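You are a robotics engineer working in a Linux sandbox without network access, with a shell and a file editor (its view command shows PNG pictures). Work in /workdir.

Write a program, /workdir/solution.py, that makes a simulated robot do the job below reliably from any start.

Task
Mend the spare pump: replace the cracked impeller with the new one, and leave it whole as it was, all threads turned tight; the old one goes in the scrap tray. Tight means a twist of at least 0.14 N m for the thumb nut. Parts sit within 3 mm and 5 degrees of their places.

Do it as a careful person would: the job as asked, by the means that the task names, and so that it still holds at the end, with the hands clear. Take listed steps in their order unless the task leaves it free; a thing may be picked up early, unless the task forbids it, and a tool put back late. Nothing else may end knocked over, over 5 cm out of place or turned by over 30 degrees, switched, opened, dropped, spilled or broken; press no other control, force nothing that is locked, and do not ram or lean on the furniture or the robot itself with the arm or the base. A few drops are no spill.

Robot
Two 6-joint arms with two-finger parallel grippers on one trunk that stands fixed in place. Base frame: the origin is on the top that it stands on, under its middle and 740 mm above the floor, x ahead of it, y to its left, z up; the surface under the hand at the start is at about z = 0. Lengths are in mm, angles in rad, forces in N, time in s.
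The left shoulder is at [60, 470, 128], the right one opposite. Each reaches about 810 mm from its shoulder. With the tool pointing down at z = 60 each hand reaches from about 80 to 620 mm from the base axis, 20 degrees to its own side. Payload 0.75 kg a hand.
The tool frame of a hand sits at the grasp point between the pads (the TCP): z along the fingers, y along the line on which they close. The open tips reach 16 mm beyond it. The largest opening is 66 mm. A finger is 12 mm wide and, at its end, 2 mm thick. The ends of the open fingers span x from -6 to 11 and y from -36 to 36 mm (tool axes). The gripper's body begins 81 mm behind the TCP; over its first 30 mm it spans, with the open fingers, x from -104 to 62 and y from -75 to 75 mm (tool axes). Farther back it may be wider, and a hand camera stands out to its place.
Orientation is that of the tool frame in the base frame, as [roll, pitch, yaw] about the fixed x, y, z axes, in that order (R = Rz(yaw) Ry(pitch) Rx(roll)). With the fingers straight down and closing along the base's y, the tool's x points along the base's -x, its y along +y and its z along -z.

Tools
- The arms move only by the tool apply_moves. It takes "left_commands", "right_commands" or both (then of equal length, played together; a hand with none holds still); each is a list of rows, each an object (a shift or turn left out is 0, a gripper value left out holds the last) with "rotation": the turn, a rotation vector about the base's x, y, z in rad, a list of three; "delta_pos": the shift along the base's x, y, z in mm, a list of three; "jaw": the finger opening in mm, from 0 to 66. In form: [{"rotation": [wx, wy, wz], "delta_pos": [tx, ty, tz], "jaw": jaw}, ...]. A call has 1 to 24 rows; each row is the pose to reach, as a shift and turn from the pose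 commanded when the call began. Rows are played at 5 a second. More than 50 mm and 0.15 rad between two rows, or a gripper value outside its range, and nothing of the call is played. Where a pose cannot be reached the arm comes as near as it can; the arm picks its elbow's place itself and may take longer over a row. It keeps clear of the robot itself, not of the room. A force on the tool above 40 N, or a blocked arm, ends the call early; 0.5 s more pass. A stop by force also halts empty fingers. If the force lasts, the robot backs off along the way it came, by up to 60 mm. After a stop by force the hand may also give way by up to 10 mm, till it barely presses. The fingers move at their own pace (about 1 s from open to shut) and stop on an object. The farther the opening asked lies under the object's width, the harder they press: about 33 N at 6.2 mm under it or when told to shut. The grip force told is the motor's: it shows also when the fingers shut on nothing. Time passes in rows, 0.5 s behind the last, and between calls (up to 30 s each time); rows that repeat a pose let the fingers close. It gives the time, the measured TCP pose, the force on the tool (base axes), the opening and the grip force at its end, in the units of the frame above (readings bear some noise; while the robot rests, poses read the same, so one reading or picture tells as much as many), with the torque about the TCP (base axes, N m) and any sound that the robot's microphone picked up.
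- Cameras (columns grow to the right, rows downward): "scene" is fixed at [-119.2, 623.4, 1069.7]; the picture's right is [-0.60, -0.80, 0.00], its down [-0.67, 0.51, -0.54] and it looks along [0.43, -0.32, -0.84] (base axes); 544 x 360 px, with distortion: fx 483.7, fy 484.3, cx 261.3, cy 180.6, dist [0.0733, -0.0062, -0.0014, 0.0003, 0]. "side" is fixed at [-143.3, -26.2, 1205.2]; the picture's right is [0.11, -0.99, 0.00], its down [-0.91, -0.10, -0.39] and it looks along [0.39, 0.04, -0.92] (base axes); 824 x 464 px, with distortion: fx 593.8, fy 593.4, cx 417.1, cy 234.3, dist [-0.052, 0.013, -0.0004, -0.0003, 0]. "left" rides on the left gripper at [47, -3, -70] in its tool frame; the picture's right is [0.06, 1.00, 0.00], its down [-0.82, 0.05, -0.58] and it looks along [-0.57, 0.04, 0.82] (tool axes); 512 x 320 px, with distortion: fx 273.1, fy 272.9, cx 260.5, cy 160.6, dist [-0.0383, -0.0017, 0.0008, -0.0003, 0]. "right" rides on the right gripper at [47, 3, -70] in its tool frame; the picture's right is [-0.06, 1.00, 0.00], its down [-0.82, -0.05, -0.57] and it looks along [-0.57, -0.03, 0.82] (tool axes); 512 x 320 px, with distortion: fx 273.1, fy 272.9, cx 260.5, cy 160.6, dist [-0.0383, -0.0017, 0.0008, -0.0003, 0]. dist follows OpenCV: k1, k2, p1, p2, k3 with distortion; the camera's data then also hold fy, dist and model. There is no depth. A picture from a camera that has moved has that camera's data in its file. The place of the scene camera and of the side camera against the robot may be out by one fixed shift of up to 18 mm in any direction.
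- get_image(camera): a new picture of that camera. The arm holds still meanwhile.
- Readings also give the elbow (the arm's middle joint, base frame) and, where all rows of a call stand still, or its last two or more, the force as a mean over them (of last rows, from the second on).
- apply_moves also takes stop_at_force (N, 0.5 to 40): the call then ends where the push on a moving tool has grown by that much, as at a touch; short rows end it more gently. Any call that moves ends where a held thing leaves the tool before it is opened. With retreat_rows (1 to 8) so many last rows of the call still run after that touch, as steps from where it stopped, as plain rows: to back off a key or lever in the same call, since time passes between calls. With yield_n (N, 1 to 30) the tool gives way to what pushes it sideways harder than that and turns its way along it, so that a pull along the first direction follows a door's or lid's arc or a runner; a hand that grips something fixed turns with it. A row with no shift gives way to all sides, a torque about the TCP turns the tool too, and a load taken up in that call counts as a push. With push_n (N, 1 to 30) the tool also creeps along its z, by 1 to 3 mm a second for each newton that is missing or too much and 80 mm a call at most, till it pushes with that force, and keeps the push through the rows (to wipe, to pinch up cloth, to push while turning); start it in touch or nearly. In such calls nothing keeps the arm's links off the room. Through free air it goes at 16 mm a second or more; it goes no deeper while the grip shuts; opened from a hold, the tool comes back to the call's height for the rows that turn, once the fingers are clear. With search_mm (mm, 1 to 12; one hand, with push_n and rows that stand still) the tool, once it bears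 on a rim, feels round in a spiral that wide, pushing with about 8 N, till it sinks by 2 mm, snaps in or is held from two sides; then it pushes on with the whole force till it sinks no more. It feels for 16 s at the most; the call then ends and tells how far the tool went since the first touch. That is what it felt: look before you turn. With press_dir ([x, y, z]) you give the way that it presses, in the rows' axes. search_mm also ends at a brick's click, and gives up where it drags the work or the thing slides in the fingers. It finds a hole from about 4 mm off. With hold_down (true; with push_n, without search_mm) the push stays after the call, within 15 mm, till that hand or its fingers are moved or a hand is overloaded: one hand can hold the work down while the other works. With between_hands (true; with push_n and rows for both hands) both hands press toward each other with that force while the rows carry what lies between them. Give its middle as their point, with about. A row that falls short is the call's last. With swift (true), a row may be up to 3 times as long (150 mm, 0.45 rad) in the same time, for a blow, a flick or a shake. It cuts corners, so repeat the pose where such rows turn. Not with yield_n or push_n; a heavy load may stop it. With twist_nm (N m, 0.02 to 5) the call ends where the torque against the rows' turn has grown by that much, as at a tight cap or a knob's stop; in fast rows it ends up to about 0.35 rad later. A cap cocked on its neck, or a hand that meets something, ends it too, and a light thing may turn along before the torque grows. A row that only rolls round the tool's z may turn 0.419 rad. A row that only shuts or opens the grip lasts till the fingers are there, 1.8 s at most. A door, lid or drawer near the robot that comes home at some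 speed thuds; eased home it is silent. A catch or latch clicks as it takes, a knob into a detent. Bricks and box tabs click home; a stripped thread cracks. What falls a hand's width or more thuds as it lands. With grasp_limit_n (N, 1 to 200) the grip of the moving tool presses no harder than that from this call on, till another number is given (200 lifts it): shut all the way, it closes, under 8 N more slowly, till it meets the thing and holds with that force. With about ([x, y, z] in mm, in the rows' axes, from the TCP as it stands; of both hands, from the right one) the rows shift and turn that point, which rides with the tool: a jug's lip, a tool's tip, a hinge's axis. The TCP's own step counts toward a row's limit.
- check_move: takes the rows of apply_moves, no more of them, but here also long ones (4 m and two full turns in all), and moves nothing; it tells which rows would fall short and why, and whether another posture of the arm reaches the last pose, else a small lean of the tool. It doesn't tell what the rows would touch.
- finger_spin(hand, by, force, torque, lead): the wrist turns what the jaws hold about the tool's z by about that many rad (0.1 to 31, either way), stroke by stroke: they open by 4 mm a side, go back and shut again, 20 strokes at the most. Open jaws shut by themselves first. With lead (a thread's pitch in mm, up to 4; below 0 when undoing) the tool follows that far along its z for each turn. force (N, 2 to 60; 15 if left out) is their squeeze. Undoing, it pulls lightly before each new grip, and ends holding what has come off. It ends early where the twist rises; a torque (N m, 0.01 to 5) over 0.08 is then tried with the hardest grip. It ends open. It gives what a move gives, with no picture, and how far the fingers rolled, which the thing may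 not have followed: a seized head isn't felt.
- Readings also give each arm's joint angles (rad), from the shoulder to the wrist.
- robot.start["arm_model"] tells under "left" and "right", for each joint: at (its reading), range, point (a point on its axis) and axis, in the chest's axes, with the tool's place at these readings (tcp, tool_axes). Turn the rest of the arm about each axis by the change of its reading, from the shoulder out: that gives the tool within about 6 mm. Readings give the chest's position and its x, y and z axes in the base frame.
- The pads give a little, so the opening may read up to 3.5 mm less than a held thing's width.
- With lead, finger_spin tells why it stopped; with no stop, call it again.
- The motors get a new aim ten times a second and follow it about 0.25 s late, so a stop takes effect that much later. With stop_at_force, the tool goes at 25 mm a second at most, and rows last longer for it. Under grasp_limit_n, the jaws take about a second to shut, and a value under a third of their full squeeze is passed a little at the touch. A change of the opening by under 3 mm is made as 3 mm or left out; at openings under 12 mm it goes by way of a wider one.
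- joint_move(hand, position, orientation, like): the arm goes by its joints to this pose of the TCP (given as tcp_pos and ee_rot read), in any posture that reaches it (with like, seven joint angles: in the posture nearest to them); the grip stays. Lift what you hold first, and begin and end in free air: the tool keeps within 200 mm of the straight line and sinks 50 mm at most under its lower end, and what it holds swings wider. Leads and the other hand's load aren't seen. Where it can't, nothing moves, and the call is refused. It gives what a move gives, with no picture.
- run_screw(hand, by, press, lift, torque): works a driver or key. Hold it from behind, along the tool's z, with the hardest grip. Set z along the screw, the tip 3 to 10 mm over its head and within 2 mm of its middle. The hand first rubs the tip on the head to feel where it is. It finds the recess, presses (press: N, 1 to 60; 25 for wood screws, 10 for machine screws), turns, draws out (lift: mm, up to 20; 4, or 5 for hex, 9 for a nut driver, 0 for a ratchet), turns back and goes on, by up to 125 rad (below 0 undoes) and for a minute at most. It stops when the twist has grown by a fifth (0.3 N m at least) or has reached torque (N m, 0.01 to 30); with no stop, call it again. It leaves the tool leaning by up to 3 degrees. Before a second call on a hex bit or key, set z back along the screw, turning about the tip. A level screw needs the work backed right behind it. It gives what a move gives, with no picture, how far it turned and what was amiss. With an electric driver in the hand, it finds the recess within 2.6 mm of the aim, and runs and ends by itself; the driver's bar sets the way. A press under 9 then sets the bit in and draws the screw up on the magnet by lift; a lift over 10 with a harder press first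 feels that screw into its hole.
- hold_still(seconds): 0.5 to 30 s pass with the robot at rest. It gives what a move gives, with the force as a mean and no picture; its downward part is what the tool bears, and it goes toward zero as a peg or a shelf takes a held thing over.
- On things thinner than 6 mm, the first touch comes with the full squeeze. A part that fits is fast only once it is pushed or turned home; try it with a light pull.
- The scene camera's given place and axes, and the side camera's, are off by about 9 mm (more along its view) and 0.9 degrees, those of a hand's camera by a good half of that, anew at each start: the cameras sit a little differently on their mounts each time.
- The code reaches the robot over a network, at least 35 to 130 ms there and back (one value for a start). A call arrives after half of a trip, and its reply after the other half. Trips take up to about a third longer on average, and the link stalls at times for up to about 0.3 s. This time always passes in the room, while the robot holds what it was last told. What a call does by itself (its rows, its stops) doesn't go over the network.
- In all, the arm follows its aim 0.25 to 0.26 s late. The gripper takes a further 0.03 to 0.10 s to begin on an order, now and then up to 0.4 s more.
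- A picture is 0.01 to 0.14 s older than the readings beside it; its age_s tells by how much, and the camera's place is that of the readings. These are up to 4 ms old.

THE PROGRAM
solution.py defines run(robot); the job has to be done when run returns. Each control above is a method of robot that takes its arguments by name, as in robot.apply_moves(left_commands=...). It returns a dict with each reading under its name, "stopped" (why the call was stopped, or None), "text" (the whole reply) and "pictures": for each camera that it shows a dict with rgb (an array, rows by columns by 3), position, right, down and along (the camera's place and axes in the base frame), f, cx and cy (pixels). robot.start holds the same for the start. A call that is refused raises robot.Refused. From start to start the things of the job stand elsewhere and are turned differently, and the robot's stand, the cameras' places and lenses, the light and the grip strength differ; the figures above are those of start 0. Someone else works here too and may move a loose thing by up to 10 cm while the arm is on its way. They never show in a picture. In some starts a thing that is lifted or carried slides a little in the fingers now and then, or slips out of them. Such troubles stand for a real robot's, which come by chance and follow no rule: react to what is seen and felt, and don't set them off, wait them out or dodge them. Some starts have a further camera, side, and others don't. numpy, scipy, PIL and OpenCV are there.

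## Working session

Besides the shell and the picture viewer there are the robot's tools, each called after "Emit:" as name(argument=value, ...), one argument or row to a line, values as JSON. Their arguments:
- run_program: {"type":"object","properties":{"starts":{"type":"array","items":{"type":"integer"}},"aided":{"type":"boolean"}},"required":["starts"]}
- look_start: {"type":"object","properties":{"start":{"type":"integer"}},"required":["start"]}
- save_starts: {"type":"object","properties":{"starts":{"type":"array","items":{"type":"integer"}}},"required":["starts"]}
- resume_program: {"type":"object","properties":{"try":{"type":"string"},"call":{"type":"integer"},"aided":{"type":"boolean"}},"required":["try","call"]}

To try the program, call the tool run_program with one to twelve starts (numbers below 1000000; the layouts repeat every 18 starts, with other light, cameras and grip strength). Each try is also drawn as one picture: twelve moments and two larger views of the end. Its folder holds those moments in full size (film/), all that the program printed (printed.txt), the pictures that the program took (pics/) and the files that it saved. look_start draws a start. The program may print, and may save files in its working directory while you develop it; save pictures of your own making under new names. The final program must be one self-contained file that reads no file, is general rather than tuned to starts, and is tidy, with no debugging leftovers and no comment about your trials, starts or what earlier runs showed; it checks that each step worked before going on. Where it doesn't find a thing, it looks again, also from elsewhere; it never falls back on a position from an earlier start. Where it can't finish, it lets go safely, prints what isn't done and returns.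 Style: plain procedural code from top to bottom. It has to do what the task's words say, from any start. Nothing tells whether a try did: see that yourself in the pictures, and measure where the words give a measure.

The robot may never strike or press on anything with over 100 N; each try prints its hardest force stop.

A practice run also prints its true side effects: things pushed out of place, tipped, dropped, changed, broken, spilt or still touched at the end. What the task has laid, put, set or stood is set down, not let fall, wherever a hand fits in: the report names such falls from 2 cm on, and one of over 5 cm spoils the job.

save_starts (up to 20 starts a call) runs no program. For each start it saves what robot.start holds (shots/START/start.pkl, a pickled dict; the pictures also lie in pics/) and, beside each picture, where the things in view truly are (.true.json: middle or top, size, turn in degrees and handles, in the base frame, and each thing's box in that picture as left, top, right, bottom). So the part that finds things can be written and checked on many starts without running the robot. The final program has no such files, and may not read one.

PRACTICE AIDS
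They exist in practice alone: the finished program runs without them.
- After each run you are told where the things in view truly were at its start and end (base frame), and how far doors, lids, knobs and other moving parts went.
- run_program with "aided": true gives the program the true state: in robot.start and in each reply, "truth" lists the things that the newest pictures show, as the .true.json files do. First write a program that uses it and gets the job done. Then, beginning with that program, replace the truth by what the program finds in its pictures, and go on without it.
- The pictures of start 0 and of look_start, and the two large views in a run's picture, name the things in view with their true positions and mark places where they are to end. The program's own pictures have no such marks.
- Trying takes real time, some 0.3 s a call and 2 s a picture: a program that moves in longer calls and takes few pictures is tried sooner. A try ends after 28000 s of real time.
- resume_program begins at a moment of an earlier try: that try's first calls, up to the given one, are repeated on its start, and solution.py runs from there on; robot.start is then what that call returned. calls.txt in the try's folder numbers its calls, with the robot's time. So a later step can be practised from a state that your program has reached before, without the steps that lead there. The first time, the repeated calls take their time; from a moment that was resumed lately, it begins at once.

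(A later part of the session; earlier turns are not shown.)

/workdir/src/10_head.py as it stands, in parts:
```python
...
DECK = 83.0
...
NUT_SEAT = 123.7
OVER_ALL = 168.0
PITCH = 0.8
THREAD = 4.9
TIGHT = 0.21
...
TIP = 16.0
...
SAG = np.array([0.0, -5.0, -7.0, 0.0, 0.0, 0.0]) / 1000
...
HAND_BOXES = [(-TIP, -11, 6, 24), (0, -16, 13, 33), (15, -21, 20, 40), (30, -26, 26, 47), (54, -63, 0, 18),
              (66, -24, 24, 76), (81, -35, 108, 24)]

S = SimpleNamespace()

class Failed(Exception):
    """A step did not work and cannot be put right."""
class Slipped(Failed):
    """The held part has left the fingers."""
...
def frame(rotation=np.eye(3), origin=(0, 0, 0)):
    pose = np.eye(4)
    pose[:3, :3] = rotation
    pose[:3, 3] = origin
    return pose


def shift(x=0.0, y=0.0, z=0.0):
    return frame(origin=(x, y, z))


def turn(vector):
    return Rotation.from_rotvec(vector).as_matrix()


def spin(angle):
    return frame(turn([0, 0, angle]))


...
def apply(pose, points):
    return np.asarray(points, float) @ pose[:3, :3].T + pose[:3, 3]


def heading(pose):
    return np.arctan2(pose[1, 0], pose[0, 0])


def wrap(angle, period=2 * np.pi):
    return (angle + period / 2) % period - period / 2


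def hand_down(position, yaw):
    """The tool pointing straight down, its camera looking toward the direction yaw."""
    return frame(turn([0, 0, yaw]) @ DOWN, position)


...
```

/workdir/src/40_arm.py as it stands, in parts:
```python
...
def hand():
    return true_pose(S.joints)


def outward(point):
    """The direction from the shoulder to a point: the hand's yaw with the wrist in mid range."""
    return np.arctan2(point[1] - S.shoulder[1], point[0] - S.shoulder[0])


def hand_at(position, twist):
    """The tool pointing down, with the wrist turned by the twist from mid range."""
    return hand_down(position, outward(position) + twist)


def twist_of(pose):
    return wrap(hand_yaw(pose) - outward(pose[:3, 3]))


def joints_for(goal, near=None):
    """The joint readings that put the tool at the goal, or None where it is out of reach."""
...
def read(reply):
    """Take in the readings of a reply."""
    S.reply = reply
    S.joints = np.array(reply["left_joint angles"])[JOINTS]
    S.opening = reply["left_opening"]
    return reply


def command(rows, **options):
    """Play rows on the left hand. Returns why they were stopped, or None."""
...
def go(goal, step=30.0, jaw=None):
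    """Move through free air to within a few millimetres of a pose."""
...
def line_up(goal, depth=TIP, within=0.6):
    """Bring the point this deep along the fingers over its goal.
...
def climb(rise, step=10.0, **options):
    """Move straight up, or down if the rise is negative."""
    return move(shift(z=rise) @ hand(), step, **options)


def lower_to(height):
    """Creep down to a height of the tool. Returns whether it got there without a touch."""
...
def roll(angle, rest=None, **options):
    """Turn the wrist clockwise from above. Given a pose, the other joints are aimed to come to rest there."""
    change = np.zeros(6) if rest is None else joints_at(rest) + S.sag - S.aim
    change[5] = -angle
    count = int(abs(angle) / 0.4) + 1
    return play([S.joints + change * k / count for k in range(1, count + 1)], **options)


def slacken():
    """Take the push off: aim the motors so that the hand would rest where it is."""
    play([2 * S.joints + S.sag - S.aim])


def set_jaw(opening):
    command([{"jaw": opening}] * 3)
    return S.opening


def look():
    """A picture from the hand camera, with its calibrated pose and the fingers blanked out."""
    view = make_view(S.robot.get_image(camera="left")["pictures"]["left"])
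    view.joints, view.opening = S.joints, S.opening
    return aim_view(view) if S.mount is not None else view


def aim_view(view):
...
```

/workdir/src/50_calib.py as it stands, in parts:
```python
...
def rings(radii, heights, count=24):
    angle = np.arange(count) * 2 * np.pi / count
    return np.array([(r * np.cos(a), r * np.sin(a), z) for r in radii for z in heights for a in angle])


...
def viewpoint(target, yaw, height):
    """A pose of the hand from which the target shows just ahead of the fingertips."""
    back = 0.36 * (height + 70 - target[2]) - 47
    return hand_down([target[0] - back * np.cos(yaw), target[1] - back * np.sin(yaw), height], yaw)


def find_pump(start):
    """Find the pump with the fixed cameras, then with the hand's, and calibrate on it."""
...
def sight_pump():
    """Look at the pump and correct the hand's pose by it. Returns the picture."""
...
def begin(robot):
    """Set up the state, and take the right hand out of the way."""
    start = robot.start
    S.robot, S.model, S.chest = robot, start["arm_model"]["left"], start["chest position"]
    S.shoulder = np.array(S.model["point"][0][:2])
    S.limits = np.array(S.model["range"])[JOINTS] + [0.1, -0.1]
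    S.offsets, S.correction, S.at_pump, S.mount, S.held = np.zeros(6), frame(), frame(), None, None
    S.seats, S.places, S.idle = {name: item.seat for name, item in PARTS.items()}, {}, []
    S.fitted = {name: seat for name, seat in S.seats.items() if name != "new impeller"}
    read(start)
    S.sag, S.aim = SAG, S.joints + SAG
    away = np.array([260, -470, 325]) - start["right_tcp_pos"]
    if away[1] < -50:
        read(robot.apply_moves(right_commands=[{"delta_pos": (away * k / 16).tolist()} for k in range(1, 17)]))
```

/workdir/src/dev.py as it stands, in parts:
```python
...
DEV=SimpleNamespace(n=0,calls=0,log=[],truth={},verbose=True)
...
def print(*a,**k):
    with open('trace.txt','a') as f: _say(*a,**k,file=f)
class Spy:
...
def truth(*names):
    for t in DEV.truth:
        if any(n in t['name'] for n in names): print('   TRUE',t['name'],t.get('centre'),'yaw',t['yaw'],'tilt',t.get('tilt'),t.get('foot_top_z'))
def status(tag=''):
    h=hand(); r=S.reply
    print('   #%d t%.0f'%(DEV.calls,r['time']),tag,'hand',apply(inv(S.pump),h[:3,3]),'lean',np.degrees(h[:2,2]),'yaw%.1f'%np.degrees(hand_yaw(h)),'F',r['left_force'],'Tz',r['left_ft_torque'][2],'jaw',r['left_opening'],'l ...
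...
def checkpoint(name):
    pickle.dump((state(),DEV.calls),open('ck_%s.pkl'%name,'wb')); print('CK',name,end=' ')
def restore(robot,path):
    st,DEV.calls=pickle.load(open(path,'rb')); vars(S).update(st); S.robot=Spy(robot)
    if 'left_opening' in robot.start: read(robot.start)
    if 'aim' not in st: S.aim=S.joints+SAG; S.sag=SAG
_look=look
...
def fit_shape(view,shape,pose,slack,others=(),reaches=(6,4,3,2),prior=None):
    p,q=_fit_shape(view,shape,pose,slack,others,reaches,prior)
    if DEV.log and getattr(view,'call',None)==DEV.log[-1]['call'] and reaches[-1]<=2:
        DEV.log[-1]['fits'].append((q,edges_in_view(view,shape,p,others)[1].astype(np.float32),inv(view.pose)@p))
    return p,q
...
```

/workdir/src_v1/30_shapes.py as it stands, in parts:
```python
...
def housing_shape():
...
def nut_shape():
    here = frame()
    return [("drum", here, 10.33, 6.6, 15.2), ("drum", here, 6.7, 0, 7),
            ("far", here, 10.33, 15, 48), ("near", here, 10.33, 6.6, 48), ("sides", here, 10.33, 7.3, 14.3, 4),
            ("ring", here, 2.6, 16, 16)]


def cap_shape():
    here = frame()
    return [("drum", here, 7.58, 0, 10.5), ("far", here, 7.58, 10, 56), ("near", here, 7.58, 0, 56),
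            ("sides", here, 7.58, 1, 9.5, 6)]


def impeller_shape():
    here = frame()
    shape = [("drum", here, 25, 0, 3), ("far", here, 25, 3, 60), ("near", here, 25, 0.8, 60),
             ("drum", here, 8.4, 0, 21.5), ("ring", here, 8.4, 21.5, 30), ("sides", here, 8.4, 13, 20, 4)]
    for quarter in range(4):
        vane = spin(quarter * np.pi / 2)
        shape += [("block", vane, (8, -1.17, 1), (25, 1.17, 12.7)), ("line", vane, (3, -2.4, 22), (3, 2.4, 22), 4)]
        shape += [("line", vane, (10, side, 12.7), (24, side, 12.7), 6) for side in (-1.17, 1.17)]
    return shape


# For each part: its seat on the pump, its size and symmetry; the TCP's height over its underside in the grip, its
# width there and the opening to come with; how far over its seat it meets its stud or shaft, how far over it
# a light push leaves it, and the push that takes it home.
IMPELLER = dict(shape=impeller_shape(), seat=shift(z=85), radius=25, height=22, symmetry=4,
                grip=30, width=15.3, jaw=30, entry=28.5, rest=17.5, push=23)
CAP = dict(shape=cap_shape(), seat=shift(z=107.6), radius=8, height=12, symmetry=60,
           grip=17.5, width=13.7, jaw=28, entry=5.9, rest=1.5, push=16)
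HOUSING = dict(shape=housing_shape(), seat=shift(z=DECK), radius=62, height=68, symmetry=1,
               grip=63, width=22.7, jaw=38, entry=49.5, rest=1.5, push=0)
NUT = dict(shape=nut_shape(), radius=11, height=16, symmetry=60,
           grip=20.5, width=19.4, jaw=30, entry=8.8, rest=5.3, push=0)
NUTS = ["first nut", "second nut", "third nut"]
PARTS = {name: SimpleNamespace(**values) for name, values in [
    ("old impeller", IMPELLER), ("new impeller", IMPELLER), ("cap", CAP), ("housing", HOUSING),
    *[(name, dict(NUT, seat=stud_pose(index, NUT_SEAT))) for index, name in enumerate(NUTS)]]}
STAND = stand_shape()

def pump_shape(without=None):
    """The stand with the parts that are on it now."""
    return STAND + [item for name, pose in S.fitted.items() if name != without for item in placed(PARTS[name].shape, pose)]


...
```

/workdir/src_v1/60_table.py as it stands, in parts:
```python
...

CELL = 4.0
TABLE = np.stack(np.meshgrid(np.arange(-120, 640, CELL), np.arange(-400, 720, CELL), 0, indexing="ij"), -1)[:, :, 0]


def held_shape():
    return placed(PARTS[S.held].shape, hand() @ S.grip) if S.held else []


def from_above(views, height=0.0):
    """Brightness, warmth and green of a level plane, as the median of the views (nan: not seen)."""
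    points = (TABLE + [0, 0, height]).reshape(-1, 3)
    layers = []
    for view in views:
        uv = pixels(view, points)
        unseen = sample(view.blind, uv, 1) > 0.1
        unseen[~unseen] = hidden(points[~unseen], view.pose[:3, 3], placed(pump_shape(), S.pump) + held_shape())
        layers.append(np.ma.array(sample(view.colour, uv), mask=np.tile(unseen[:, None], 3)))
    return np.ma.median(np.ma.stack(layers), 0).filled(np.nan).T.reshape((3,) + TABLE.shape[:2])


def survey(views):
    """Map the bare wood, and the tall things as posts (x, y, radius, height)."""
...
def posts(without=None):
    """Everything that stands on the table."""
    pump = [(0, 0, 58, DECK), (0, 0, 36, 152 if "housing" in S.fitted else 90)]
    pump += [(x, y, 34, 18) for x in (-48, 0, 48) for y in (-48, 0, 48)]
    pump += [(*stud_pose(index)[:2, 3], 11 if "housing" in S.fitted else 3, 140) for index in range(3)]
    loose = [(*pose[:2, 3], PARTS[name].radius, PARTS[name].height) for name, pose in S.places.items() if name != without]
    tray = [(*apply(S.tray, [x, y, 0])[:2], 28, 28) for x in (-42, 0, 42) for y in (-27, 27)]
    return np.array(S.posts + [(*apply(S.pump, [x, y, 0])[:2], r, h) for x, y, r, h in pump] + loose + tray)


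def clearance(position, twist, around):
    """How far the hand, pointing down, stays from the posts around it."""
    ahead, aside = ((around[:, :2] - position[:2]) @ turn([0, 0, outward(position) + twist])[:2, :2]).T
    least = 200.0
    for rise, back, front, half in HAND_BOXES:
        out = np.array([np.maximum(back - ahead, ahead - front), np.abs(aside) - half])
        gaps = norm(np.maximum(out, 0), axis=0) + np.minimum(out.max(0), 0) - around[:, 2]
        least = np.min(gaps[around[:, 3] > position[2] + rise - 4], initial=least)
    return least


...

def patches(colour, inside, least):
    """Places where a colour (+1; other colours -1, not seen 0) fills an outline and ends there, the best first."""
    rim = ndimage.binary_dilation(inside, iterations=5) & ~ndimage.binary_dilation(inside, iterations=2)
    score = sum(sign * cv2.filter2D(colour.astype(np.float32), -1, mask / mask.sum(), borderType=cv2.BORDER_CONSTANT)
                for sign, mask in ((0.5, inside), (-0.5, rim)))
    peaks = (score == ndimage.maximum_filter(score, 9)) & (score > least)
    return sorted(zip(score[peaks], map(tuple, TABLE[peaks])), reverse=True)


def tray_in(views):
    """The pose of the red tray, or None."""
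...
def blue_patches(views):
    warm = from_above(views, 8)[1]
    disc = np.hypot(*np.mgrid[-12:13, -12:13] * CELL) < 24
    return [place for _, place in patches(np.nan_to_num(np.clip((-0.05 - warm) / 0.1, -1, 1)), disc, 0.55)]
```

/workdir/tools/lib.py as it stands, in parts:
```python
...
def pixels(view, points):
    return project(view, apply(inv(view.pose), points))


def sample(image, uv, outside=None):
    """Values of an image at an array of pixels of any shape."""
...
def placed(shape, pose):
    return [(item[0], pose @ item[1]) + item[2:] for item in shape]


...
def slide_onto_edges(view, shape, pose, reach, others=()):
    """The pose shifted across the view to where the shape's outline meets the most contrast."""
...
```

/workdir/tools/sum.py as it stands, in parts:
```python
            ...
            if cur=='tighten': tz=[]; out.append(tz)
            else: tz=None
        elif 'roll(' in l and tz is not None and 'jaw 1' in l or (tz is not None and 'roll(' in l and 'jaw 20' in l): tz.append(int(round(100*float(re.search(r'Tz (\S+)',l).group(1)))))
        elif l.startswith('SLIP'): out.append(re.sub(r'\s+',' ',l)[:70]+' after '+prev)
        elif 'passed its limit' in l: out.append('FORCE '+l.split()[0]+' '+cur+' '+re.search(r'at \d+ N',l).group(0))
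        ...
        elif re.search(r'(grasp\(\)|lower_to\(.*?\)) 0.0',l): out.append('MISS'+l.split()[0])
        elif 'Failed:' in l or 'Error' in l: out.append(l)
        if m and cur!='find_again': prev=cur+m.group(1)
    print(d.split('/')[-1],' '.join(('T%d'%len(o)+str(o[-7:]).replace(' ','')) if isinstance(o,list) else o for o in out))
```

View /workdir/view/a.png

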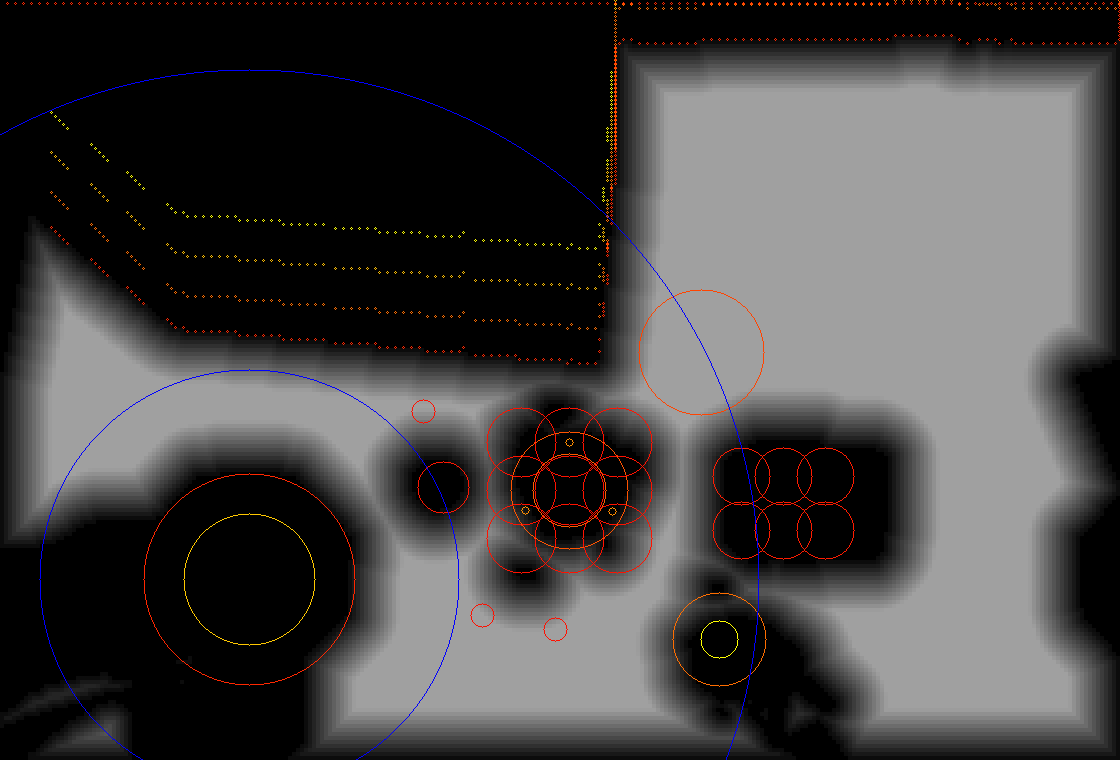

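```bash
cd /workdir && python3 - <<'E'
# ---------- head
s=open('src/10_head.py').read()
s=s.replace("(81, -35, 108, 24)]","(81, -35, 108, 24), (140, -35, 35, 35)]")
s=s.replace('''S = SimpleNamespace()''','''# How far the fingers may slant at the table with the camera, or with the bracket, on the low side.
SLANTS = (0.78, -0.63)

S = SimpleNamespace()''')
open('src/10_head.py','w').write(s)

# ---------- shapes
s=open('src/30_shapes.py').read()
s=s.replace('''def impeller_shape():''','''def fallen_shape(drums, holes):
    """A round part as seen from any side: drums (radius, bottom, top) and holes (radius, height)."""
    here = frame()
    shape = [("ring", here, radius, height, 16) for radius, height in holes]
    for radius, bottom, top in drums:
        shape += [("drum", here, radius, bottom, top), ("sides", here, radius, bottom + 1, top - 1, 8),
                  ("ring", here, radius, bottom, 40), ("ring", here, radius, top, 40)]
    return shape


def impeller_shape():''')
a=s.index('# For each part'); b=s.index('NUTS =')
s=s[:a]+'''# For each part: its seat on the pump, its size and symmetry; the TCP's height over its underside in the grip, its
# width there and the opening to come with; how far over its seat it meets its stud or shaft, how far over it
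# a light push leaves it, and the pushes that take it home. The small parts may come to lie at one of their tilts
# (angle, height of the point that is meant for the pads).
IMPELLER = dict(shape=impeller_shape(), seat=shift(z=85), radius=25, height=22, symmetry=4,
                grip=30, width=15.3, jaw=30, entry=28.5, rest=17.5, pushes=(22, 26, 30), tilts=[])
CAP = dict(shape=cap_shape(), seat=shift(z=107.6), radius=8, height=12, symmetry=60,
           grip=17.5, width=13.7, jaw=28, entry=5.9, rest=1.5, pushes=(16, 22, 28),
           fallen=fallen_shape([(7.58, 0, 10.3)], [(3.5, 0)]), middle=6, tilts=[(np.pi / 2, 7.6), (np.pi, 6)])
HOUSING = dict(shape=housing_shape(), seat=shift(z=DECK), radius=62, height=68, symmetry=1,
               grip=63, width=22.7, jaw=38, entry=49.5, rest=1.5, pushes=(8, 12), tilts=[])
NUT = dict(shape=nut_shape(), radius=11, height=16, symmetry=60,
           grip=22, width=19.4, jaw=31, entry=8.8, rest=THREAD, pushes=(10,),
           fallen=fallen_shape([(10.33, 6.6, 15.2), (6.7, 0, 6.7)], [(2.6, 0), (2.6, 16)]), middle=11,
           tilts=[(1.07, 11.2), (np.pi / 2, 10.3), (np.pi, 5)])
'''+s[b:]
open('src/30_shapes.py','w').write(s)

# ---------- arm
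s=open('src/40_arm.py').read()
s=s.replace('''def twist_of(pose):''','''def slanted(pose, slant):
    """An upright pose of the hand, swung about its pads so that the fingers slant away from the camera."""
    pads = shift(2.5, 0, 10)
    return pose @ shift(z=10) @ frame(turn([0, -slant, 0])) @ inv(pads) if slant else pose


def twist_of(pose):''')
s=s.replace('''    view.joints, view.opening = S.joints, S.opening
    return aim_view(view) if S.mount is not None else view''','''    view.joints, view.opening, view.held = S.joints, S.opening, held_shape()
    return aim_view(view) if S.mount is not None else view''')
s=s.replace('''def look():''','''def held_shape():
    return placed(PARTS[S.held].shape, hand() @ S.grip) if S.held else []


def look():''')
open('src/40_arm.py','w').write(s)

# ---------- table
s=open('src/60_table.py').read()
s=s.replace('''def held_shape():
    return placed(PARTS[S.held].shape, hand() @ S.grip) if S.held else []


''','').replace("S.pump) + held_shape())","S.pump) + view.held)")
a=s.index('def clearance'); b=s.index('def patches')
s=s[:a]+'''def clearance(position, twist, around, slant=0.0):
    """How far the hand, pointing down or slanting, stays from the posts around it."""
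    ahead, aside = ((around[:, :2] - position[:2]) @ turn([0, 0, outward(position) + twist])[:2, :2]).T
    least = 200.0
    for rise, back, front, half in HAND_BOXES:
        side = np.array([(x, z) for x in (back, front) for z in (rise, rise + 50)]) @ turn([0, 0, -slant])[:2, :2]
        out = np.array([np.maximum(side[:, 0].min() - ahead, ahead - side[:, 0].max()), np.abs(aside) - half])
        gaps = norm(np.maximum(out, 0), axis=0) + np.minimum(out.max(0), 0) - around[:, 2]
        least = np.min(gaps[around[:, 3] > position[2] + side[:, 1].min() - 4], initial=least)
    return least


def best_twist(position, twists, around, slant=0.0):
    """The twist with the most room for the hand there and on the way from the pump, and that room."""
    way = np.linspace([*position[:2], 185], [*S.pump[:2, 3], 185], 5)
    rooms = [min(25, *[clearance(point, twist, around) for point in (position, *way)]) for twist in twists]
    for index, twist in enumerate(twists if slant else []):
        poses = [shift(z=rise) @ slanted(hand_at(position, twist), slant) for rise in (-10, 60)]
        fits = all(joints_for(pose) is not None for pose in poses)
        rooms[index] = min(rooms[index], clearance(position, twist, around, slant) if fits else -99)
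    best = np.argmax(rooms - 1.5 * np.abs(np.array(twists) - twist_of(hand())))
    return twists[best], rooms[best]


def free_spot(name, slant=0.0):
    """A pose of the hand for setting a part down on bare wood, near the pump and clear of everything."""
    item, around = PARTS[name], posts(name)
    for margin, back, band in ((15, 0, 150), (12, -60, 170), (5, -70, 195)):
        spots = TABLE[::3, ::3][S.room[::3, ::3] > item.radius + margin]
        spots = spots[np.abs(norm(spots[:, :2] - S.shoulder, axis=1) - 360) < band]
        spots = spots[(spots[:, 0] > back) & (spots[:, 1] < 480)]
        gaps = (norm(spots[:, None, :2] - around[:, :2], axis=2) - around[:, 2]).min(1) - item.radius
        worth = np.minimum(gaps, 50 if name == "housing" else 42) - 0.2 * norm(spots - S.pump[:3, 3], axis=1)
        for index in np.argsort(-worth):
            position = spots[index] + [0, 0, item.grip]
            if gaps[index] > margin:
                twist, room = best_twist(position, TWISTS, around, slant)
                if room > margin + 3:
                    return hand_at(position, twist)
    raise Failed(f"there is no free place for the {name}")


'''+s[b:]
s=s.replace('''CELL = 4.0
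''','''TWISTS = np.linspace(-2.7, 2.7, 13)
CELL = 4.0
''')
open('src/60_table.py','w').write(s)
E
cat > src/70_steps.py <<'E'


# ---------------------------------------------------------------- handling a part

def leaned(goal):
    """The pose with the fingers leaning outward by as little as brings it well into reach."""
    out = outward(goal[:3, 3])
    for angle in np.arange(0, 0.85, 0.04):
        pose = frame(turn([angle * np.sin(out), -angle * np.cos(out), 0]) @ goal[:3, :3], goal[:3, 3])
        joints = joints_for(pose)
        if joints is not None and joints[2] > 0.5:
            return pose
    raise Failed("a pose is out of the arm's reach")


def travel(goal, jaw=None):
    """Go up over everything, across and down to a pose. The wrist turns only where it has room."""
    height = OVER_ALL + (PARTS[S.held].grip if S.held else TIP)
    start, now, twist = hand()[:3, 3], twist_of(hand()), twist_of(goal)

    def go_above(place, twist):
        go(leaned(hand_at([*place[:2], max(height, place[2])], np.clip(twist, -2.75, 2.75))))

    if norm(goal[:2, 3] - start[:2]) > 15 or abs(twist - now) > 0.4:
        if start[2] < height - 8:
            go_above(start, now)
        if abs(twist - now) > 0.4:
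            if min(clearance(hand()[:3, 3], between, np.array(S.posts)) for between in np.linspace(now, twist, 30)) < 15:
                go_above(S.pump[:3, 3], now)
            if roll(now - twist):
                raise Failed("the hand met something as it turned")
        if goal[2, 3] < height - 8:
            go_above(goal[:3, 3], twist)
    go(goal, jaw=jaw)


def over(name, pose, twist, gap=6.0):
    """The hand over a standing part, with a gap between the part's top and the fingertips."""
    return hand_at(pose[:3, 3] + [0, 0, PARTS[name].height + gap + TIP], twist)


def grasp(name):
    """Shut the fingers. Returns whether they hold something as wide as the part."""
    S.width = set_jaw(0)
    return abs(S.width - PARTS[name].width) < 2.5


def release(name):
    S.held = None
    set_jaw(PARTS[name].jaw)


def back_off(name):
    """Open the fingers and draw them up off a part."""
    slacken()
    release(name)
    climb(PARTS[name].height - PARTS[name].grip + TIP + 16)


def close_on(name, pose, twist):
    """Come down round a standing part and grip it. Returns whether that worked."""
    line_up(over(name, pose, twist))
    if lower_to(pose[2, 3] + PARTS[name].grip) and grasp(name):
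        S.held, S.grip = name, inv(hand()) @ pose
        S.grip[1, 3] = 0
        return True
    back_off(name)
    return False


def fit_grip(view):
    """Measure how the held part sits between the pads."""
    pads = shift(z=10)
    shape = placed(PARTS[S.held].shape, inv(pads) @ S.grip)
    pose, share = fit_shape(view, shape, hand() @ pads, [0.01, 0.04, 0.08, 2.0, 0.4, 1.0], reaches=(10, 6, 4, 3, 2))
    if share > 0.5:
        S.grip = inv(hand()) @ pose @ inv(pads) @ S.grip


def height_over(level):
    """How far the held part's underside is above a level."""
    return (hand() @ S.grip)[2, 3] - level


def feel_down(level):
    """Lower the held part in short steps till it bears on something. Returns how far above the level it then is."""
    free = np.clip(S.reply["left_force"][2], 2, 4)
    for _ in range(25):
        if climb(-np.clip(0.5 * height_over(level), 2.5, 5), 1.5) or S.reply["left_force"][2] > free + 4.5:
            break
        if height_over(level) < -12:
            break
    return height_over(level)


# ---------------------------------------------------------------- parts on the table

def tilt_of(pose):
    return np.arccos(np.clip(pose[2, 2], -1, 1))


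def middle_of(name, pose):
    """The point of the table under a part."""
    return apply(pose, [0, 0, PARTS[name].middle if tilt_of(pose) > 0.5 else 0]) * [1, 1, 0]


def slide_on_table(view, shape, pose, reach, others):
    """The pose moved over the table to where the shape's outline meets the most contrast."""
    moved, eye = slide_onto_edges(view, shape, pose, reach, others), view.pose[:3, 3]
    moved[:3, 3] = eye + (moved[:3, 3] - eye) * (pose[2, 3] - eye[2]) / (moved[2, 3] - eye[2])
    return moved


def fit_resting(view, name, poses, reach):
    """Fit a part that rests near one of these poses. Returns its pose and how well it shows."""
    item, others, trials = PARTS[name], placed(pump_shape(), S.pump), []
    for pose in poses:
        spot = shift(*middle_of(name, pose))
        shape = placed(item.fallen if tilt_of(pose) > 0.5 else item.shape, inv(spot) @ pose)
        moved, share = fit_shape(view, shape, slide_on_table(view, shape, spot, reach, others),
                                 [0.005, 0.005, 0.3, 5, 5, 0.2], others)
        trials.append((share, moved @ inv(spot) @ pose))
    share, pose = max(trials, key=lambda trial: trial[0])
    blue = np.median(sample(view.colour[..., 1], pixels(view, apply(pose, rings([0.7 * item.radius], [3]))))) < -0.05
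    return pose, share if "impeller" not in name or blue == (name == "new impeller") else 0.0


def ways_to_rest(name, place, turns):
    """The poses in which a part may rest at a place; round parts lie on their side only once they have fallen."""
    item, here = PARTS[name], shift(*place[:2], 4 if in_tray(place) else 0)
    count = max(turns // item.symmetry, 1)
    poses = [here @ spin(2 * np.pi / item.symmetry * k / count) for k in range(count)]
    for tilt, height in item.tilts if name in S.fallen else []:
        lying = shift(z=height) @ frame(turn([0, tilt, 0])) @ shift(z=-item.middle)
        poses += [here @ spin(2 * np.pi * k / (turns // 2)) @ lying for k in range(turns // 2 if tilt < 3 else 1)]
    return poses


def likely_places(view, name, near, radius):
    """Places round a point where a picture shows the outline of a part, the best first."""
    taken = [(*middle_of(other, pose)[:2], 12) for other, pose in S.places.items() if other not in (name, *S.fitted)]
    taken.append((*S.pump[:2, 3], 75))
    spots = TABLE[::9, ::9][(norm(TABLE[::9, ::9, :2] - near[:2], axis=2) < radius)]
    found = []
    for spot in spots[sample(view.blind, pixels(view, spots), 1) < 0.1]:
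        pose, share = fit_resting(view, name, ways_to_rest(name, spot, 6), 24 * view.focal[0] / norm(spot - view.pose[:3, 3]))
        found.append((share, middle_of(name, pose)))
    places = []
    for share, place in sorted(found, key=lambda entry: -entry[0]):
        if share > 0.45 and all(norm(place[:2] - [x, y]) > gap for x, y, gap in taken):
            places.append(place)
            taken.append((*place[:2], 15))
    return places


def look_over(name, place):
    """Look at a place from close above. Returns whether the part is there, and notes its pose."""
    for gap in (70, 25):
        goal = over(name, shift(*place), 0, gap)
        twist, room = best_twist(goal[:3, 3], TWISTS, posts(name))
        if room < 5 or norm(place[:2] - S.shoulder) > 680:
            return False
        travel(leaned(hand_at(goal[:3, 3], twist)), PARTS[name].jaw)
        pose, share = fit_resting(look(), name, ways_to_rest(name, place, 24), 20)
        if share < 0.6:
            return False
        S.places[name], place = pose, middle_of(name, pose)
        if name not in S.fallen:
            break
    return True


def locate(name):
    """Find a part on the table: where it was last, or else from higher up and from several sides."""
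    S.correction, last = frame(), middle_of(name, S.places[name])
    if look_over(name, last):
        return
    for centre, height, radius in ((last, 215, 150), (S.pump[:3, 3], 290, 330)):
        for twist in (0.0, 2.1, -2.1):
            eye = viewpoint(centre, outward(centre) + twist, height)
            if clearance(eye[:3, 3], twist, np.array(S.posts)) > 15:
                travel(leaned(eye), 66)
                if any(look_over(name, place) for place in likely_places(look(), name, centre, radius)[:2]):
                    return
        S.fallen.add(name)
    raise Failed(f"the {name} was not found")


def twists_for(name, pose):
    """The twists of the wrist with which a standing part may be gripped."""
    if PARTS[name].symmetry > 4:
        return TWISTS
    if name == "housing":
        twists = heading(inv(S.pump) @ pose) + outward(S.pump[:3, 3]) + 0.9 + np.linspace(-1.2, 1.2, 7)
    else:
        twists = heading(pose) + np.arange(4) * np.pi / 2
    return [twist for twist in wrap(twists - outward(pose[:3, 3])) if abs(twist) < 2.75]


def set_down(goal):
    """Bring the held part over a pose of the hand and lower it. Returns whether it came to bear there."""
    level = (goal @ S.grip)[2, 3]
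    travel(shift(z=34) @ goal)
    go(shift(z=10) @ goal, 10)
    return feel_down(level) < 6


def turn_over(name):
    """Turn a fallen part toward upright: grip it aslant and put it down with the fingers slanting the other way.

    Where there is no room for that, it is only carried to a place with room.
    """
    pose, ways = S.places[name], []
    position = middle_of(name, pose) + [0, 0, 20.3]
    part = min(tilt_of(pose) / (SLANTS[0] - SLANTS[1]), 1)
    for slant, other in (SLANTS, SLANTS[::-1]):
        along = np.arctan2(-slant * pose[1, 2], -slant * pose[0, 2]) - outward(position)
        twists = TWISTS if tilt_of(pose) > 2.5 else [np.clip(wrap(along), -2.75, 2.75)]
        twist, room = best_twist(position, twists, posts(name), part * slant)
        ways.append((room if room > 8 else -99, twist, part * slant, part * other, part * other))
        twist, room = best_twist(position, twists, posts(name))
        ways.append((room - 50, twist, 0, 0, slant))
    _, twist, slant, other, room_for = max(ways)
    travel(shift(z=35) @ slanted(hand_at(position, twist), slant), PARTS[name].jaw + 5)
    seen, share = fit_resting(look(), name, [pose], 16)
    pose = seen if share > 0.5 else pose
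    goal = slanted(hand_at(middle_of(name, pose) + [0, 0, 20.3], twist), slant)
    line_up(shift(z=25) @ goal, 10, 1.0)
    lower_to(goal[2, 3] + 1)
    if grasp(name):
        S.held, S.grip = name, inv(hand()) @ pose
        climb(30)
        spot = free_spot(name, room_for)
        set_down(slanted(shift(z=20.3 - spot[2, 3]) @ spot, other))
        S.places[name] = hand() @ S.grip
    back_off(name)
    climb(15)


def fetch(name):
    """Pick a part up from the table."""
    for _ in range(10):
        locate(name)
        pose = S.places[name]
        if tilt_of(pose) > 0.5:
            turn_over(name)
            continue
        twist, room = best_twist(apply(pose, [0, 0, PARTS[name].grip]), twists_for(name, pose), posts(name))
        if room < -12:
            raise Failed(f"there is no room to grip the {name}")
        travel(over(name, pose, twist, 12))
        pose, share = fit_resting(look(), name, [pose], 10)
        if share > 0.55 and close_on(name, pose, twist):
            del S.places[name]
            S.fallen.discard(name)
            climb(25)
            return
    raise Failed(f"the {name} could not be picked up")


def park():
    """Set the held part down on a free place."""
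    name, S.correction = S.held, frame()
    for _ in range(4):
        spot = free_spot(name)
        if set_down(shift(*spot[:2, 3]) @ spin(heading(spot @ S.grip)) @ inv(S.grip)):
            break
        S.posts.append((*spot[:2, 3], 20, 20))
    else:
        raise Failed(f"the {name} could not be set down")
    pose = hand() @ S.grip
    S.places[name] = shift(*pose[:2, 3]) @ spin(heading(pose))
    back_off(name)
    pose, share = fit_resting(look(), name, [S.places[name]], 12)
    if share > 0.55:
        S.places[name] = pose
    else:
        S.fallen.add(name)


def in_tray(place):
    return S.tray is not None and np.all(np.abs(apply(inv(S.tray), place)[:2]) < [50, 35])


def find_tray():
    """Find the tray anew, from over its last place and then from over the pump."""
    S.correction, views = frame(), []
    for centre in [S.pump[:3, 3]] if S.tray is None else [(S.tray[:3, 3] + S.pump[:3, 3]) / 2, S.pump[:3, 3]]:
        for twist in (twist_of(hand()), 2.4, 0.8, -0.8, -2.4):
            position = centre + [0, 0, 250]
            if clearance(position, twist, np.array(S.posts)) > 15:
                travel(leaned(hand_at(position, np.clip(twist, -2.7, 2.7))))
                views.append(look())
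                tray = tray_in(views)
                if tray is not None:
                    S.tray = tray
                    return
    raise Failed("the scrap tray was not found")


def scrap():
    """Set the held impeller down in the tray, and see where it lies."""
    name = S.held
    find_tray()
    toward = apply(inv(S.tray), [*S.shoulder, 0])
    place = apply(S.tray, [*np.clip(toward[:2] / 20, [-20, -6], [20, 6]), 4 + PARTS[name].grip])
    goal = leaned(hand_at(place, best_twist(place, TWISTS, posts())[0]))
    travel(leaned(shift(z=45) @ goal))
    go(leaned(shift(z=18) @ goal), 10)
    if feel_down(4) > 14:
        raise Failed("the old impeller met something over the tray")
    pose = hand() @ S.grip
    S.places[name] = shift(*pose[:2, 3], 4) @ spin(heading(pose))
    slacken()
    release(name)
    go(leaned(shift(z=60) @ goal), 10)
    pose, share = fit_resting(look(), name, ways_to_rest(name, pose[:3, 3], 24), 15)
    if share > 0.5:
        S.places[name] = pose
    find_tray()


# ---------------------------------------------------------------- parts on the pump

def seat_of(name):
    return S.pump @ S.seats[name]


def sweep(name):
    """The widest range of twists through which the hand can turn a nut."""
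    twists = np.linspace(-2.7, 2.7, 55)
    position = apply(seat_of(name), [0, 0, PARTS[name].grip])
    runs = ndimage.label([clearance(position, twist, np.array(S.posts)) > 12 for twist in twists])[0]
    if not runs.any():
        raise Failed(f"there is no room to turn the {name}")
    free = twists[runs == 1 + np.bincount(runs)[1:].argmax()]
    return free[0], free[-1]


def on_seat(name):
    """Look at a part's place on the pump. Returns how far over its seat it sits, or None if it is not there."""
    item, view, others = PARTS[name], sight_pump(), placed(pump_shape(name), S.pump)
    pose, share = max((fit_shape(view, item.shape, seat_of(name) @ shift(z=rise), [0.005, 0.005, 0.1, 0.2, 0.2, 4], others)
                       for rise in np.arange(0, item.rest + 5, 3)), key=lambda trial: trial[1])
    if share < 0.55:
        S.fitted.pop(name, None)
        return None
    rise = pose[2, 3] - seat_of(name)[2, 3]
    S.fitted[name] = shift(z=rise) @ S.seats[name]
    return rise


def grip_on_pump(name, twist):
    """Grip a part that sits on the pump."""
    S.correction, pose = S.at_pump, S.pump @ S.fitted[name]
    for _ in range(3):
        travel(over(name, pose, twist, 10), PARTS[name].jaw)
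        sight_pump()
        if close_on(name, pose, twist):
            return
    raise Failed(f"the {name} could not be gripped")


def comes_off():
    """Pull the held nut straight up, lightly. Returns whether it followed."""
    slacken()
    start = hand()[2, 3]
    climb(15, 1.5, stop_at_force=15)
    return hand()[2, 3] - start > 5


def stroke(name, twist, **options):
    """Turn a gripped nut along its thread to this twist of the wrist. Returns why it was stopped, or None."""
    before, S.held = twist_of(hand()), None
    height = hand()[2, 3] + PITCH * (twist - before) / (2 * np.pi)
    stopped = roll(before - twist, hand_at([*seat_of(name)[:2, 3], height], 0), **options)
    rise = S.fitted[name][2, 3] - NUT_SEAT + PITCH * (twist_of(hand()) - before) / (2 * np.pi)
    S.fitted[name] = shift(z=np.clip(rise, 0, THREAD)) @ S.seats[name]
    return stopped


def regrip(name, twist):
    """Let go of a nut, turn the wrist back and grip it anew."""
    release(name)
    goal = hand_at(apply(S.pump @ S.fitted[name], [0, 0, PARTS[name].grip]), 0)
    if not roll(twist_of(hand()) - twist, goal):
        S.sag = np.clip((S.sag + S.aim - S.joints) / 2, -0.025, 0.025)
        error = hand()[:3, 3] - goal[:3, 3]
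        if norm(error[:2]) < 3.5 and abs(error[2]) < 4.5 and grasp(name):
            return
    back_off(name)
    grip_on_pump(name, twist)


def unscrew(name):
    """Turn a nut off its stud."""
    low, high = sweep(name)
    grip_on_pump(name, low)
    for _ in range(int(14 * 2 * np.pi / (high - low))):
        stroke(name, high)
        if S.fitted[name][2, 3] > NUT_SEAT + THREAD - 0.3:
            S.held, S.grip = name, inv(hand_down([0, 0, hand()[2, 3] - (S.pump @ S.fitted[name])[2, 3]], 0))
            if comes_off():
                del S.fitted[name]
                climb(25)
                return fit_grip(look())
            slacken()
        regrip(name, low)
    raise Failed(f"the {name} does not come off")


def note_shaft():
    """Take the turn of the square shaft from the vanes of the old impeller."""
    name, S.correction = "old impeller", S.at_pump
    for twist in (twist_of(hand()), 0.9, 0):
        travel(over(name, seat_of(name), twist, 20))
        view = sight_pump()
        pose, share = max((fit_shape(view, PARTS[name].shape, seat_of(name) @ spin(yaw), [0.005, 0.005, 0.3, 0.5, 0.5, 0.5])
                           for yaw in np.arange(6) * np.pi / 12), key=lambda trial: trial[1])
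        if share > 0.5:
            seat = S.seats[name] @ spin(heading(inv(seat_of(name)) @ pose))
            S.seats[name] = S.seats["new impeller"] = S.fitted[name] = seat
            return
    raise Failed("the old impeller does not show on the shaft")


def shaft_twist(name):
    """The twist with which to work on the pump's axis; on an impeller the fingers come down over two vanes."""
    twists = twists_for(name, seat_of(name)) if "impeller" in name else [0.9]
    return min(twists, key=lambda twist: abs(twist - 0.9))


def pull_off(name):
    """Lift the housing off its studs, or pull the cap or the impeller off the shaft."""
    item = PARTS[name]
    if name == "old impeller":
        note_shaft()
    grip_on_pump(name, shaft_twist(name))
    for _ in range(8):
        rise = height_over(seat_of(name)[2, 3])
        if rise > item.entry + 6:
            del S.fitted[name]
            return fit_grip(look())
        climb(max(item.entry + 12 - rise, 15), 3, stop_at_force=20 if name == "housing" else 38)
    raise Failed(f"the {name} does not come off")


def over_seat(name, twist, height):
    """The pose of the hand, nearest to this twist, in which the held part is so high over its seat."""
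    symmetry = PARTS[name].symmetry
    poses = [seat_of(name) @ spin(2 * np.pi * k / symmetry) @ shift(z=height) @ inv(S.grip) for k in range(symmetry)]
    return min(poses, key=lambda pose: abs(twist_of(pose) - twist))


def insert(name, twist, search=False):
    """Bring the held part onto its stud or shaft, as far as a light push takes it."""
    item, seat, S.correction = PARTS[name], seat_of(name)[:3, 3], S.at_pump
    for _ in range(5):
        travel(over_seat(name, twist, item.entry + 14))
        for _ in range(2):
            fit_grip(look() if name == "housing" else sight_pump())
            line_up(over_seat(name, twist, item.entry + 7), item.grip, 0.4)
        gap = feel_down(seat[2] + item.rest)
        if search or gap > 0.8:
            command([{}] * 4, push_n=np.clip(item.pushes[0], 10, 15), search_mm=4)
            gap = feel_down(seat[2] + item.rest)
        if gap < 1.8 and norm((hand() @ S.grip)[:2, 3] - seat[:2]) < 5:
            S.fitted[name] = shift(z=max(gap + item.rest, 0)) @ S.seats[name]
            return
        climb(item.entry + 14 - height_over(seat[2]), 4, stop_at_force=25)
    raise Failed(f"the {name} does not go on")


def push_on(name):
    """Put the impeller, the cap or the housing on the pump. Returns whether it shows to be home."""
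    pushes = PARTS[name].pushes
    if name in S.fitted:
        grip_on_pump(name, shaft_twist(name))
        pushes = pushes[-1:]
    else:
        fetch(name)
        insert(name, shaft_twist(name))
    for push in pushes:
        if command([{}] * 15, push_n=push) or height_over(seat_of(name)[2, 3]) < 0.5:
            break
    command([{}] * 4, push_n=2)
    S.fitted[name] = S.seats[name]
    back_off(name)
    rise = on_seat(name)
    if rise is None:
        find_again(name)
    return rise is not None and rise < 1.5


def start_thread(name):
    """Put a nut on its stud and turn it till it no longer lifts off."""
    low, high = sweep(name)
    if name in S.fitted:
        grip_on_pump(name, high)
        feel_down(NUT_SEAT + THREAD)
    else:
        fetch(name)
        insert(name, high - 0.06)
    for _ in range(4):
        roll(twist_of(hand()) - low, twist_nm=0.15)
        if not comes_off():
            S.fitted[name] = shift(z=THREAD - PITCH * (high - low) / (2 * np.pi)) @ S.seats[name]
            return back_off(name)
        del S.fitted[name]
        insert(name, high - 0.06, search=True)
    raise Failed(f"the {name} does not take the thread")


def twist_felt():
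    return S.reply["left_ft_torque"][2]


def run_down(name):
    """Spin a nut down to less than a turn over its seat."""
    low, high = sweep(name)
    grip_on_pump(name, high)
    while True:
        left = (S.fitted[name][2, 3] - NUT_SEAT - 0.6) * 2 * np.pi / PITCH
        if stroke(name, max(low, high - left), twist_nm=0.15):
            break
        S.idle.append(twist_felt())
        if left < high - low + 0.5:
            break
        regrip(name, high)
    back_off(name)


def tighten(name):
    """Turn a nut in short steps. Returns whether the twist, less the wrist's own friction, came well over the mark."""
    low, high = sweep(name)
    grip_on_pump(name, high)
    idle, felt, strained = max(np.median(S.idle or [0]), 0), [0, 0, 0], 0
    while twist_of(hand()) > low + 0.25 and np.mean(felt[-3:]) < TIGHT and strained < 16 and S.opening > S.width - 1.2:
        stroke(name, twist_of(hand()) - (0.2 if felt[-1] < 0.06 else 0.06 if felt[-1] < 0.16 else 0.02))
        felt.append(twist_felt() - idle)
        strained += felt[-1] > 0.12
    back_off(name)
    return np.mean(felt[-3:]) >= TIGHT or (strained == 16 and np.mean(felt[-8:]) > 0.165)


def screw_on(name):
    """Put a nut on its stud, run it down and turn it tight. Returns whether it shows to be home."""
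    start_thread(name)
    run_down(name)
    if not any(tighten(name) for _ in range(8)):
        raise Failed(f"the {name} does not turn tight")
    rise = on_seat(name)
    if rise is None or rise > 2:
        raise Failed(f"the {name} is tight but not down on the housing")
    return True


# ---------------------------------------------------------------- the job

def find_again(name):
    """See where a part that has left the fingers came to rest: on its seat or on the table."""
    lost = hand() @ S.grip
    S.fitted.pop(name, None)
    back_off(name)
    if norm(lost[:2, 3] - seat_of(name)[:2, 3]) > 15 or on_seat(name) is None:
        S.places[name] = shift(*lost[:2, 3])
        S.fallen.add(name)
        locate(name)


def take_off(name):
    """Take a part off the pump and set it down. Returns whether it is where it belongs."""
    if name in S.fitted:
        unscrew(name) if name in NUTS else pull_off(name)
        scrap() if name == "old impeller" else park()
    elif name == "old impeller" and not in_tray(S.places[name][:3, 3]):
        fetch(name)
        scrap()
    return name != "old impeller" or in_tray(S.places[name][:3, 3])


def let_go():
    """Set down what the hand carries, or open it on what is fitted, and rise clear."""
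    if S.held and S.held not in S.fitted:
        climb(20, stop_at_force=25)
        park()
    else:
        back_off(S.held or NUTS[0])


def see_through(step, name):
    """Do a step till it has worked: find the part again if it slips, and begin afresh if anything else goes wrong."""
    setbacks = 0
    for _ in range(8):
        try:
            if step(name):
                return
        except Slipped:
            find_again(name)
        except Failed:
            setbacks += 1
            if setbacks == 3:
                raise
            let_go()
    raise Failed(f"the {name} does not end up where it belongs")


def look_round():
    """Find the pump, the tray and the new impeller, and keep a place free for the housing."""
    views = find_pump(S.robot.start)
    survey(views)
    S.tray = tray_in(views)
    if S.tray is None:
        find_tray()
    blue = blue_patches(views)
    S.places["new impeller"] = shift(*blue[0]) if blue else S.pump
    if not blue:
        locate("new impeller")
    S.places["housing"] = shift(*free_spot("housing")[:2, 3])


def withdraw():
    """Take the hand up and back to where it started."""
    S.correction = frame()
    travel(leaned(hand_at(S.pump[:3, 3] + [0, 0, 300], 0)))
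    go(leaned(hand_at(S.robot.start["left_tcp_pos"], 0)))


def run(robot):
    steps = [(take_off, name, f"take the {name} off") for name in (*NUTS, "housing", "cap")]
    steps += [(take_off, "old impeller", "put the old impeller in the scrap tray")]
    steps += [(push_on, name, f"put the {name} on") for name in ("new impeller", "cap", "housing")]
    steps += [(screw_on, name, f"turn the {name} tight") for name in NUTS]
    try:
        begin(robot)
        look_round()
        while steps:
            see_through(*steps[0][:2])
            steps.pop(0)
        print("Done: the new impeller is in, the pump is closed and tight, and the old impeller is in the tray.")
        withdraw()
    except (Failed, robot.Refused) as trouble:
        print(f"Stopped: {trouble}. Not done: {'; '.join(text for _, _, text in steps) or 'withdraw the hand'}.")
        try:
            let_go()
            climb(40, stop_at_force=20)
        except (Failed, robot.Refused) as trouble:
            print(f"The hand could not get clear: {trouble}.")
E
python3 - <<'E'
s=open('/workdir/src/50_calib.py').read()
s=s.replace('''    S.seats, S.places, S.idle = {name: item.seat for name, item in PARTS.items()}, {}, []
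''','''    S.seats, S.places, S.fallen, S.tray, S.idle = {name: item.seat for name, item in PARTS.items()}, {}, set(), None, []
''')
open('/workdir/src/50_calib.py','w').write(s)
s=open('/workdir/src/60_table.py').read()
s=s.replace('''    tray = [(*apply(S.tray, [x, y, 0])[:2], 28, 28) for x in (-42, 0, 42) for y in (-27, 27)]
''','''    tray = [(*apply(S.tray, [x, y, 0])[:2], 28, 28) for x in (-42, 0, 42) for y in (-27, 27) if S.tray is not None]
''')
open('/workdir/src/60_table.py','w').write(s)
s=open('/workdir/src/dev.py').read()
s=s.replace("if 'aim' not in st: S.aim=S.joints+SAG; S.sag=SAG","if 'aim' not in st: S.aim=S.joints+SAG; S.sag=SAG; S.fallen=set()")
open('/workdir/src/dev.py','w').write(s)
E
cat > src/x0.py <<'E'
def _trace(name,show=lambda r:'',ck=False):
    f=globals()[name]
    def g(*a,**k):
        if ck:
            checkpoint('%d'%DEV.calls); print('==',name,*[x for x in a if isinstance(x,str)],S.held or '')
            if name=='find_again': print('SLIP',a[0],'at',(hand()@S.grip)[:3,3],'rel',(inv(S.pump)@hand()@S.grip)[:2,3])
        r=f(*a,**k)
        if not ck: status('%s%s %s'%(name,tuple(np.round(x,2).item() for x in a if isinstance(x,(int,float))),show(r)))
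        return r
    globals()[name]=g
for _n in ('unscrew','park','pull_off','scrap','push_on','screw_on','tighten','find_again','turn_over','let_go'): _trace(_n,ck=True)
for _n in ('line_up','roll'): _trace(_n,lambda r:r or '')
for _n in ('lower_to','grasp','feel_down','comes_off'): _trace(_n,lambda r:np.round(float(r),1))
def _quiet(name,show):
    f=globals()[name]
    def g(*a,**k):
        r=f(*a,**k)
        if not DEV.mute: print('   #%d'%DEV.calls,name,*show(r,*a))
        return r
    globals()[name]=g
_quiet('fit_grip',lambda r,v:('share %.2f'%DEV.log[-1]['fits'][-1][0] if DEV.log[-1]['fits'] else 'none',S.grip[:3,3],'tilt',np.degrees(S.grip[:2,2]),'yaw %.1f'%np.degrees(heading(inv(S.grip)))))
_quiet('fit_resting',lambda r,v,n,p,*a:(n,'share %.2f'%r[1],r[0][:3,3],'moved',middle_of(n,r[0])-middle_of(n,p[0]),'tilt %.0f yaw %.1f'%(np.degrees(tilt_of(r[0])),np.degrees(heading(r[0])))))
_quiet('on_seat',lambda r,n:(n,'rise',r,'shares',np.array([f[0] for f in DEV.log[-1]['fits']])))
_quiet('tray_in',lambda r,v:(len(v),None if r is None else (r[:2,3],'%.0f'%np.degrees(heading(r)))))

DEV.mute=False
_lp=likely_places
def likely_places(*a):
    DEV.mute=True; r=_lp(*a); DEV.mute=False; print('   likely',a[1],[p[:2] for p in r[:4]]); return r
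_fi=Failed.__init__
def _finit(s,*a):
    _fi(s,*a)
    if not isinstance(s,Slipped): print('   #%d FAILED'%DEV.calls,*a,'<-',' '.join(f.name for f in traceback.extract_stack()[-7:-1] if f.name!='g'))
Failed.__init__=_finit
_run=run
E
cat > src/x1.py <<'E'
@guarded
def run(robot):
    _run(Spy(robot))
E
python3 - <<'E'
s=open('/workdir/tools/sum.py').read()
s=s.replace("elif 'Failed:' in l or 'Error' in l: out.append(l)","elif 'FAILED' in l or 'Error' in l or 'Refused' in l or l.startswith(('Stopped','The hand')): out.append(l.strip()[:150])\n        elif l.startswith('Done'): out.append('DONE')")
s=s.replace("            else: tz=None\n","            else: tz=None\n            if cur in('turn_over','let_go'): out.append(cur+m.group(1))\n")
s=s.replace("str(o[-7:])","str(o[-4:])")
open('/workdir/tools/sum.py','w').write(s)
E
cat > src/x2.py <<'E'
@guarded
def run(robot):
    restore(robot,'/workdir/runs/031_start9/ck_63.pkl')
    S.aim=S.joints
    see_through(lambda n:(_ for _ in ()).throw(Slipped()) if S.held else True,'first nut')
    truth('nut')
    fetch('first nut')
    park(); truth('nut')
E
./build.sh src/x2.py
```

```text
(no output)
```

Emit:
resume_program(
  try="031_start9",
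  call=63,
  aided=true,
)

```text
start 9: the program ran to its end; ended at 126 s after 1 calls; force stops 0; side effects: none; picture: runs/036_start9/film.png
truly, at the start (base frame, mm): new impeller middle [345.0, 28.0, 11.0], turned 47.0 degrees; pump housing middle [195.0, 50.0, 117.0], turned -90.0 degrees; thumb nut middle [248.0, 50.0, 132.0], turned -90.0 degrees; thumb nut middle [180.0, 94.0, 132.0], turned -90.0 degrees; thumb nut middle [180.0, 6.0, 132.0], turned -90.0 degrees; scrap top [185.0, -170.0, 4.0], turned -90.0 degrees; scrap tray middle [185.0, -170.0, 14.0], turned -90.0 degrees; leaflet middle [419.0, 428.0, 133.0], turned -82.0 degrees
truly, at the end (base frame, mm): new impeller middle [345.0, 28.0, 11.0], turned 47.0 degrees; pump housing middle [195.0, 50.0, 117.0], turned -90.0 degrees; thumb nut middle [389.0, 128.0, 11.0], turned -66.0 degrees; thumb nut middle [180.0, 94.0, 132.0], turned -90.0 degrees; thumb nut middle [180.0, 6.0, 132.0], turned -90.0 degrees; scrap top [185.0, -170.0, 4.0], turned -90.0 degrees; leaflet middle [419.0, 428.0, 133.0], turned -82.0 degrees; scrap tray middle [185.0, -170.0, 14.0], turned -90.0 degrees
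EXC at 64 Slipped('the first nut slipped out of the fingers')
```

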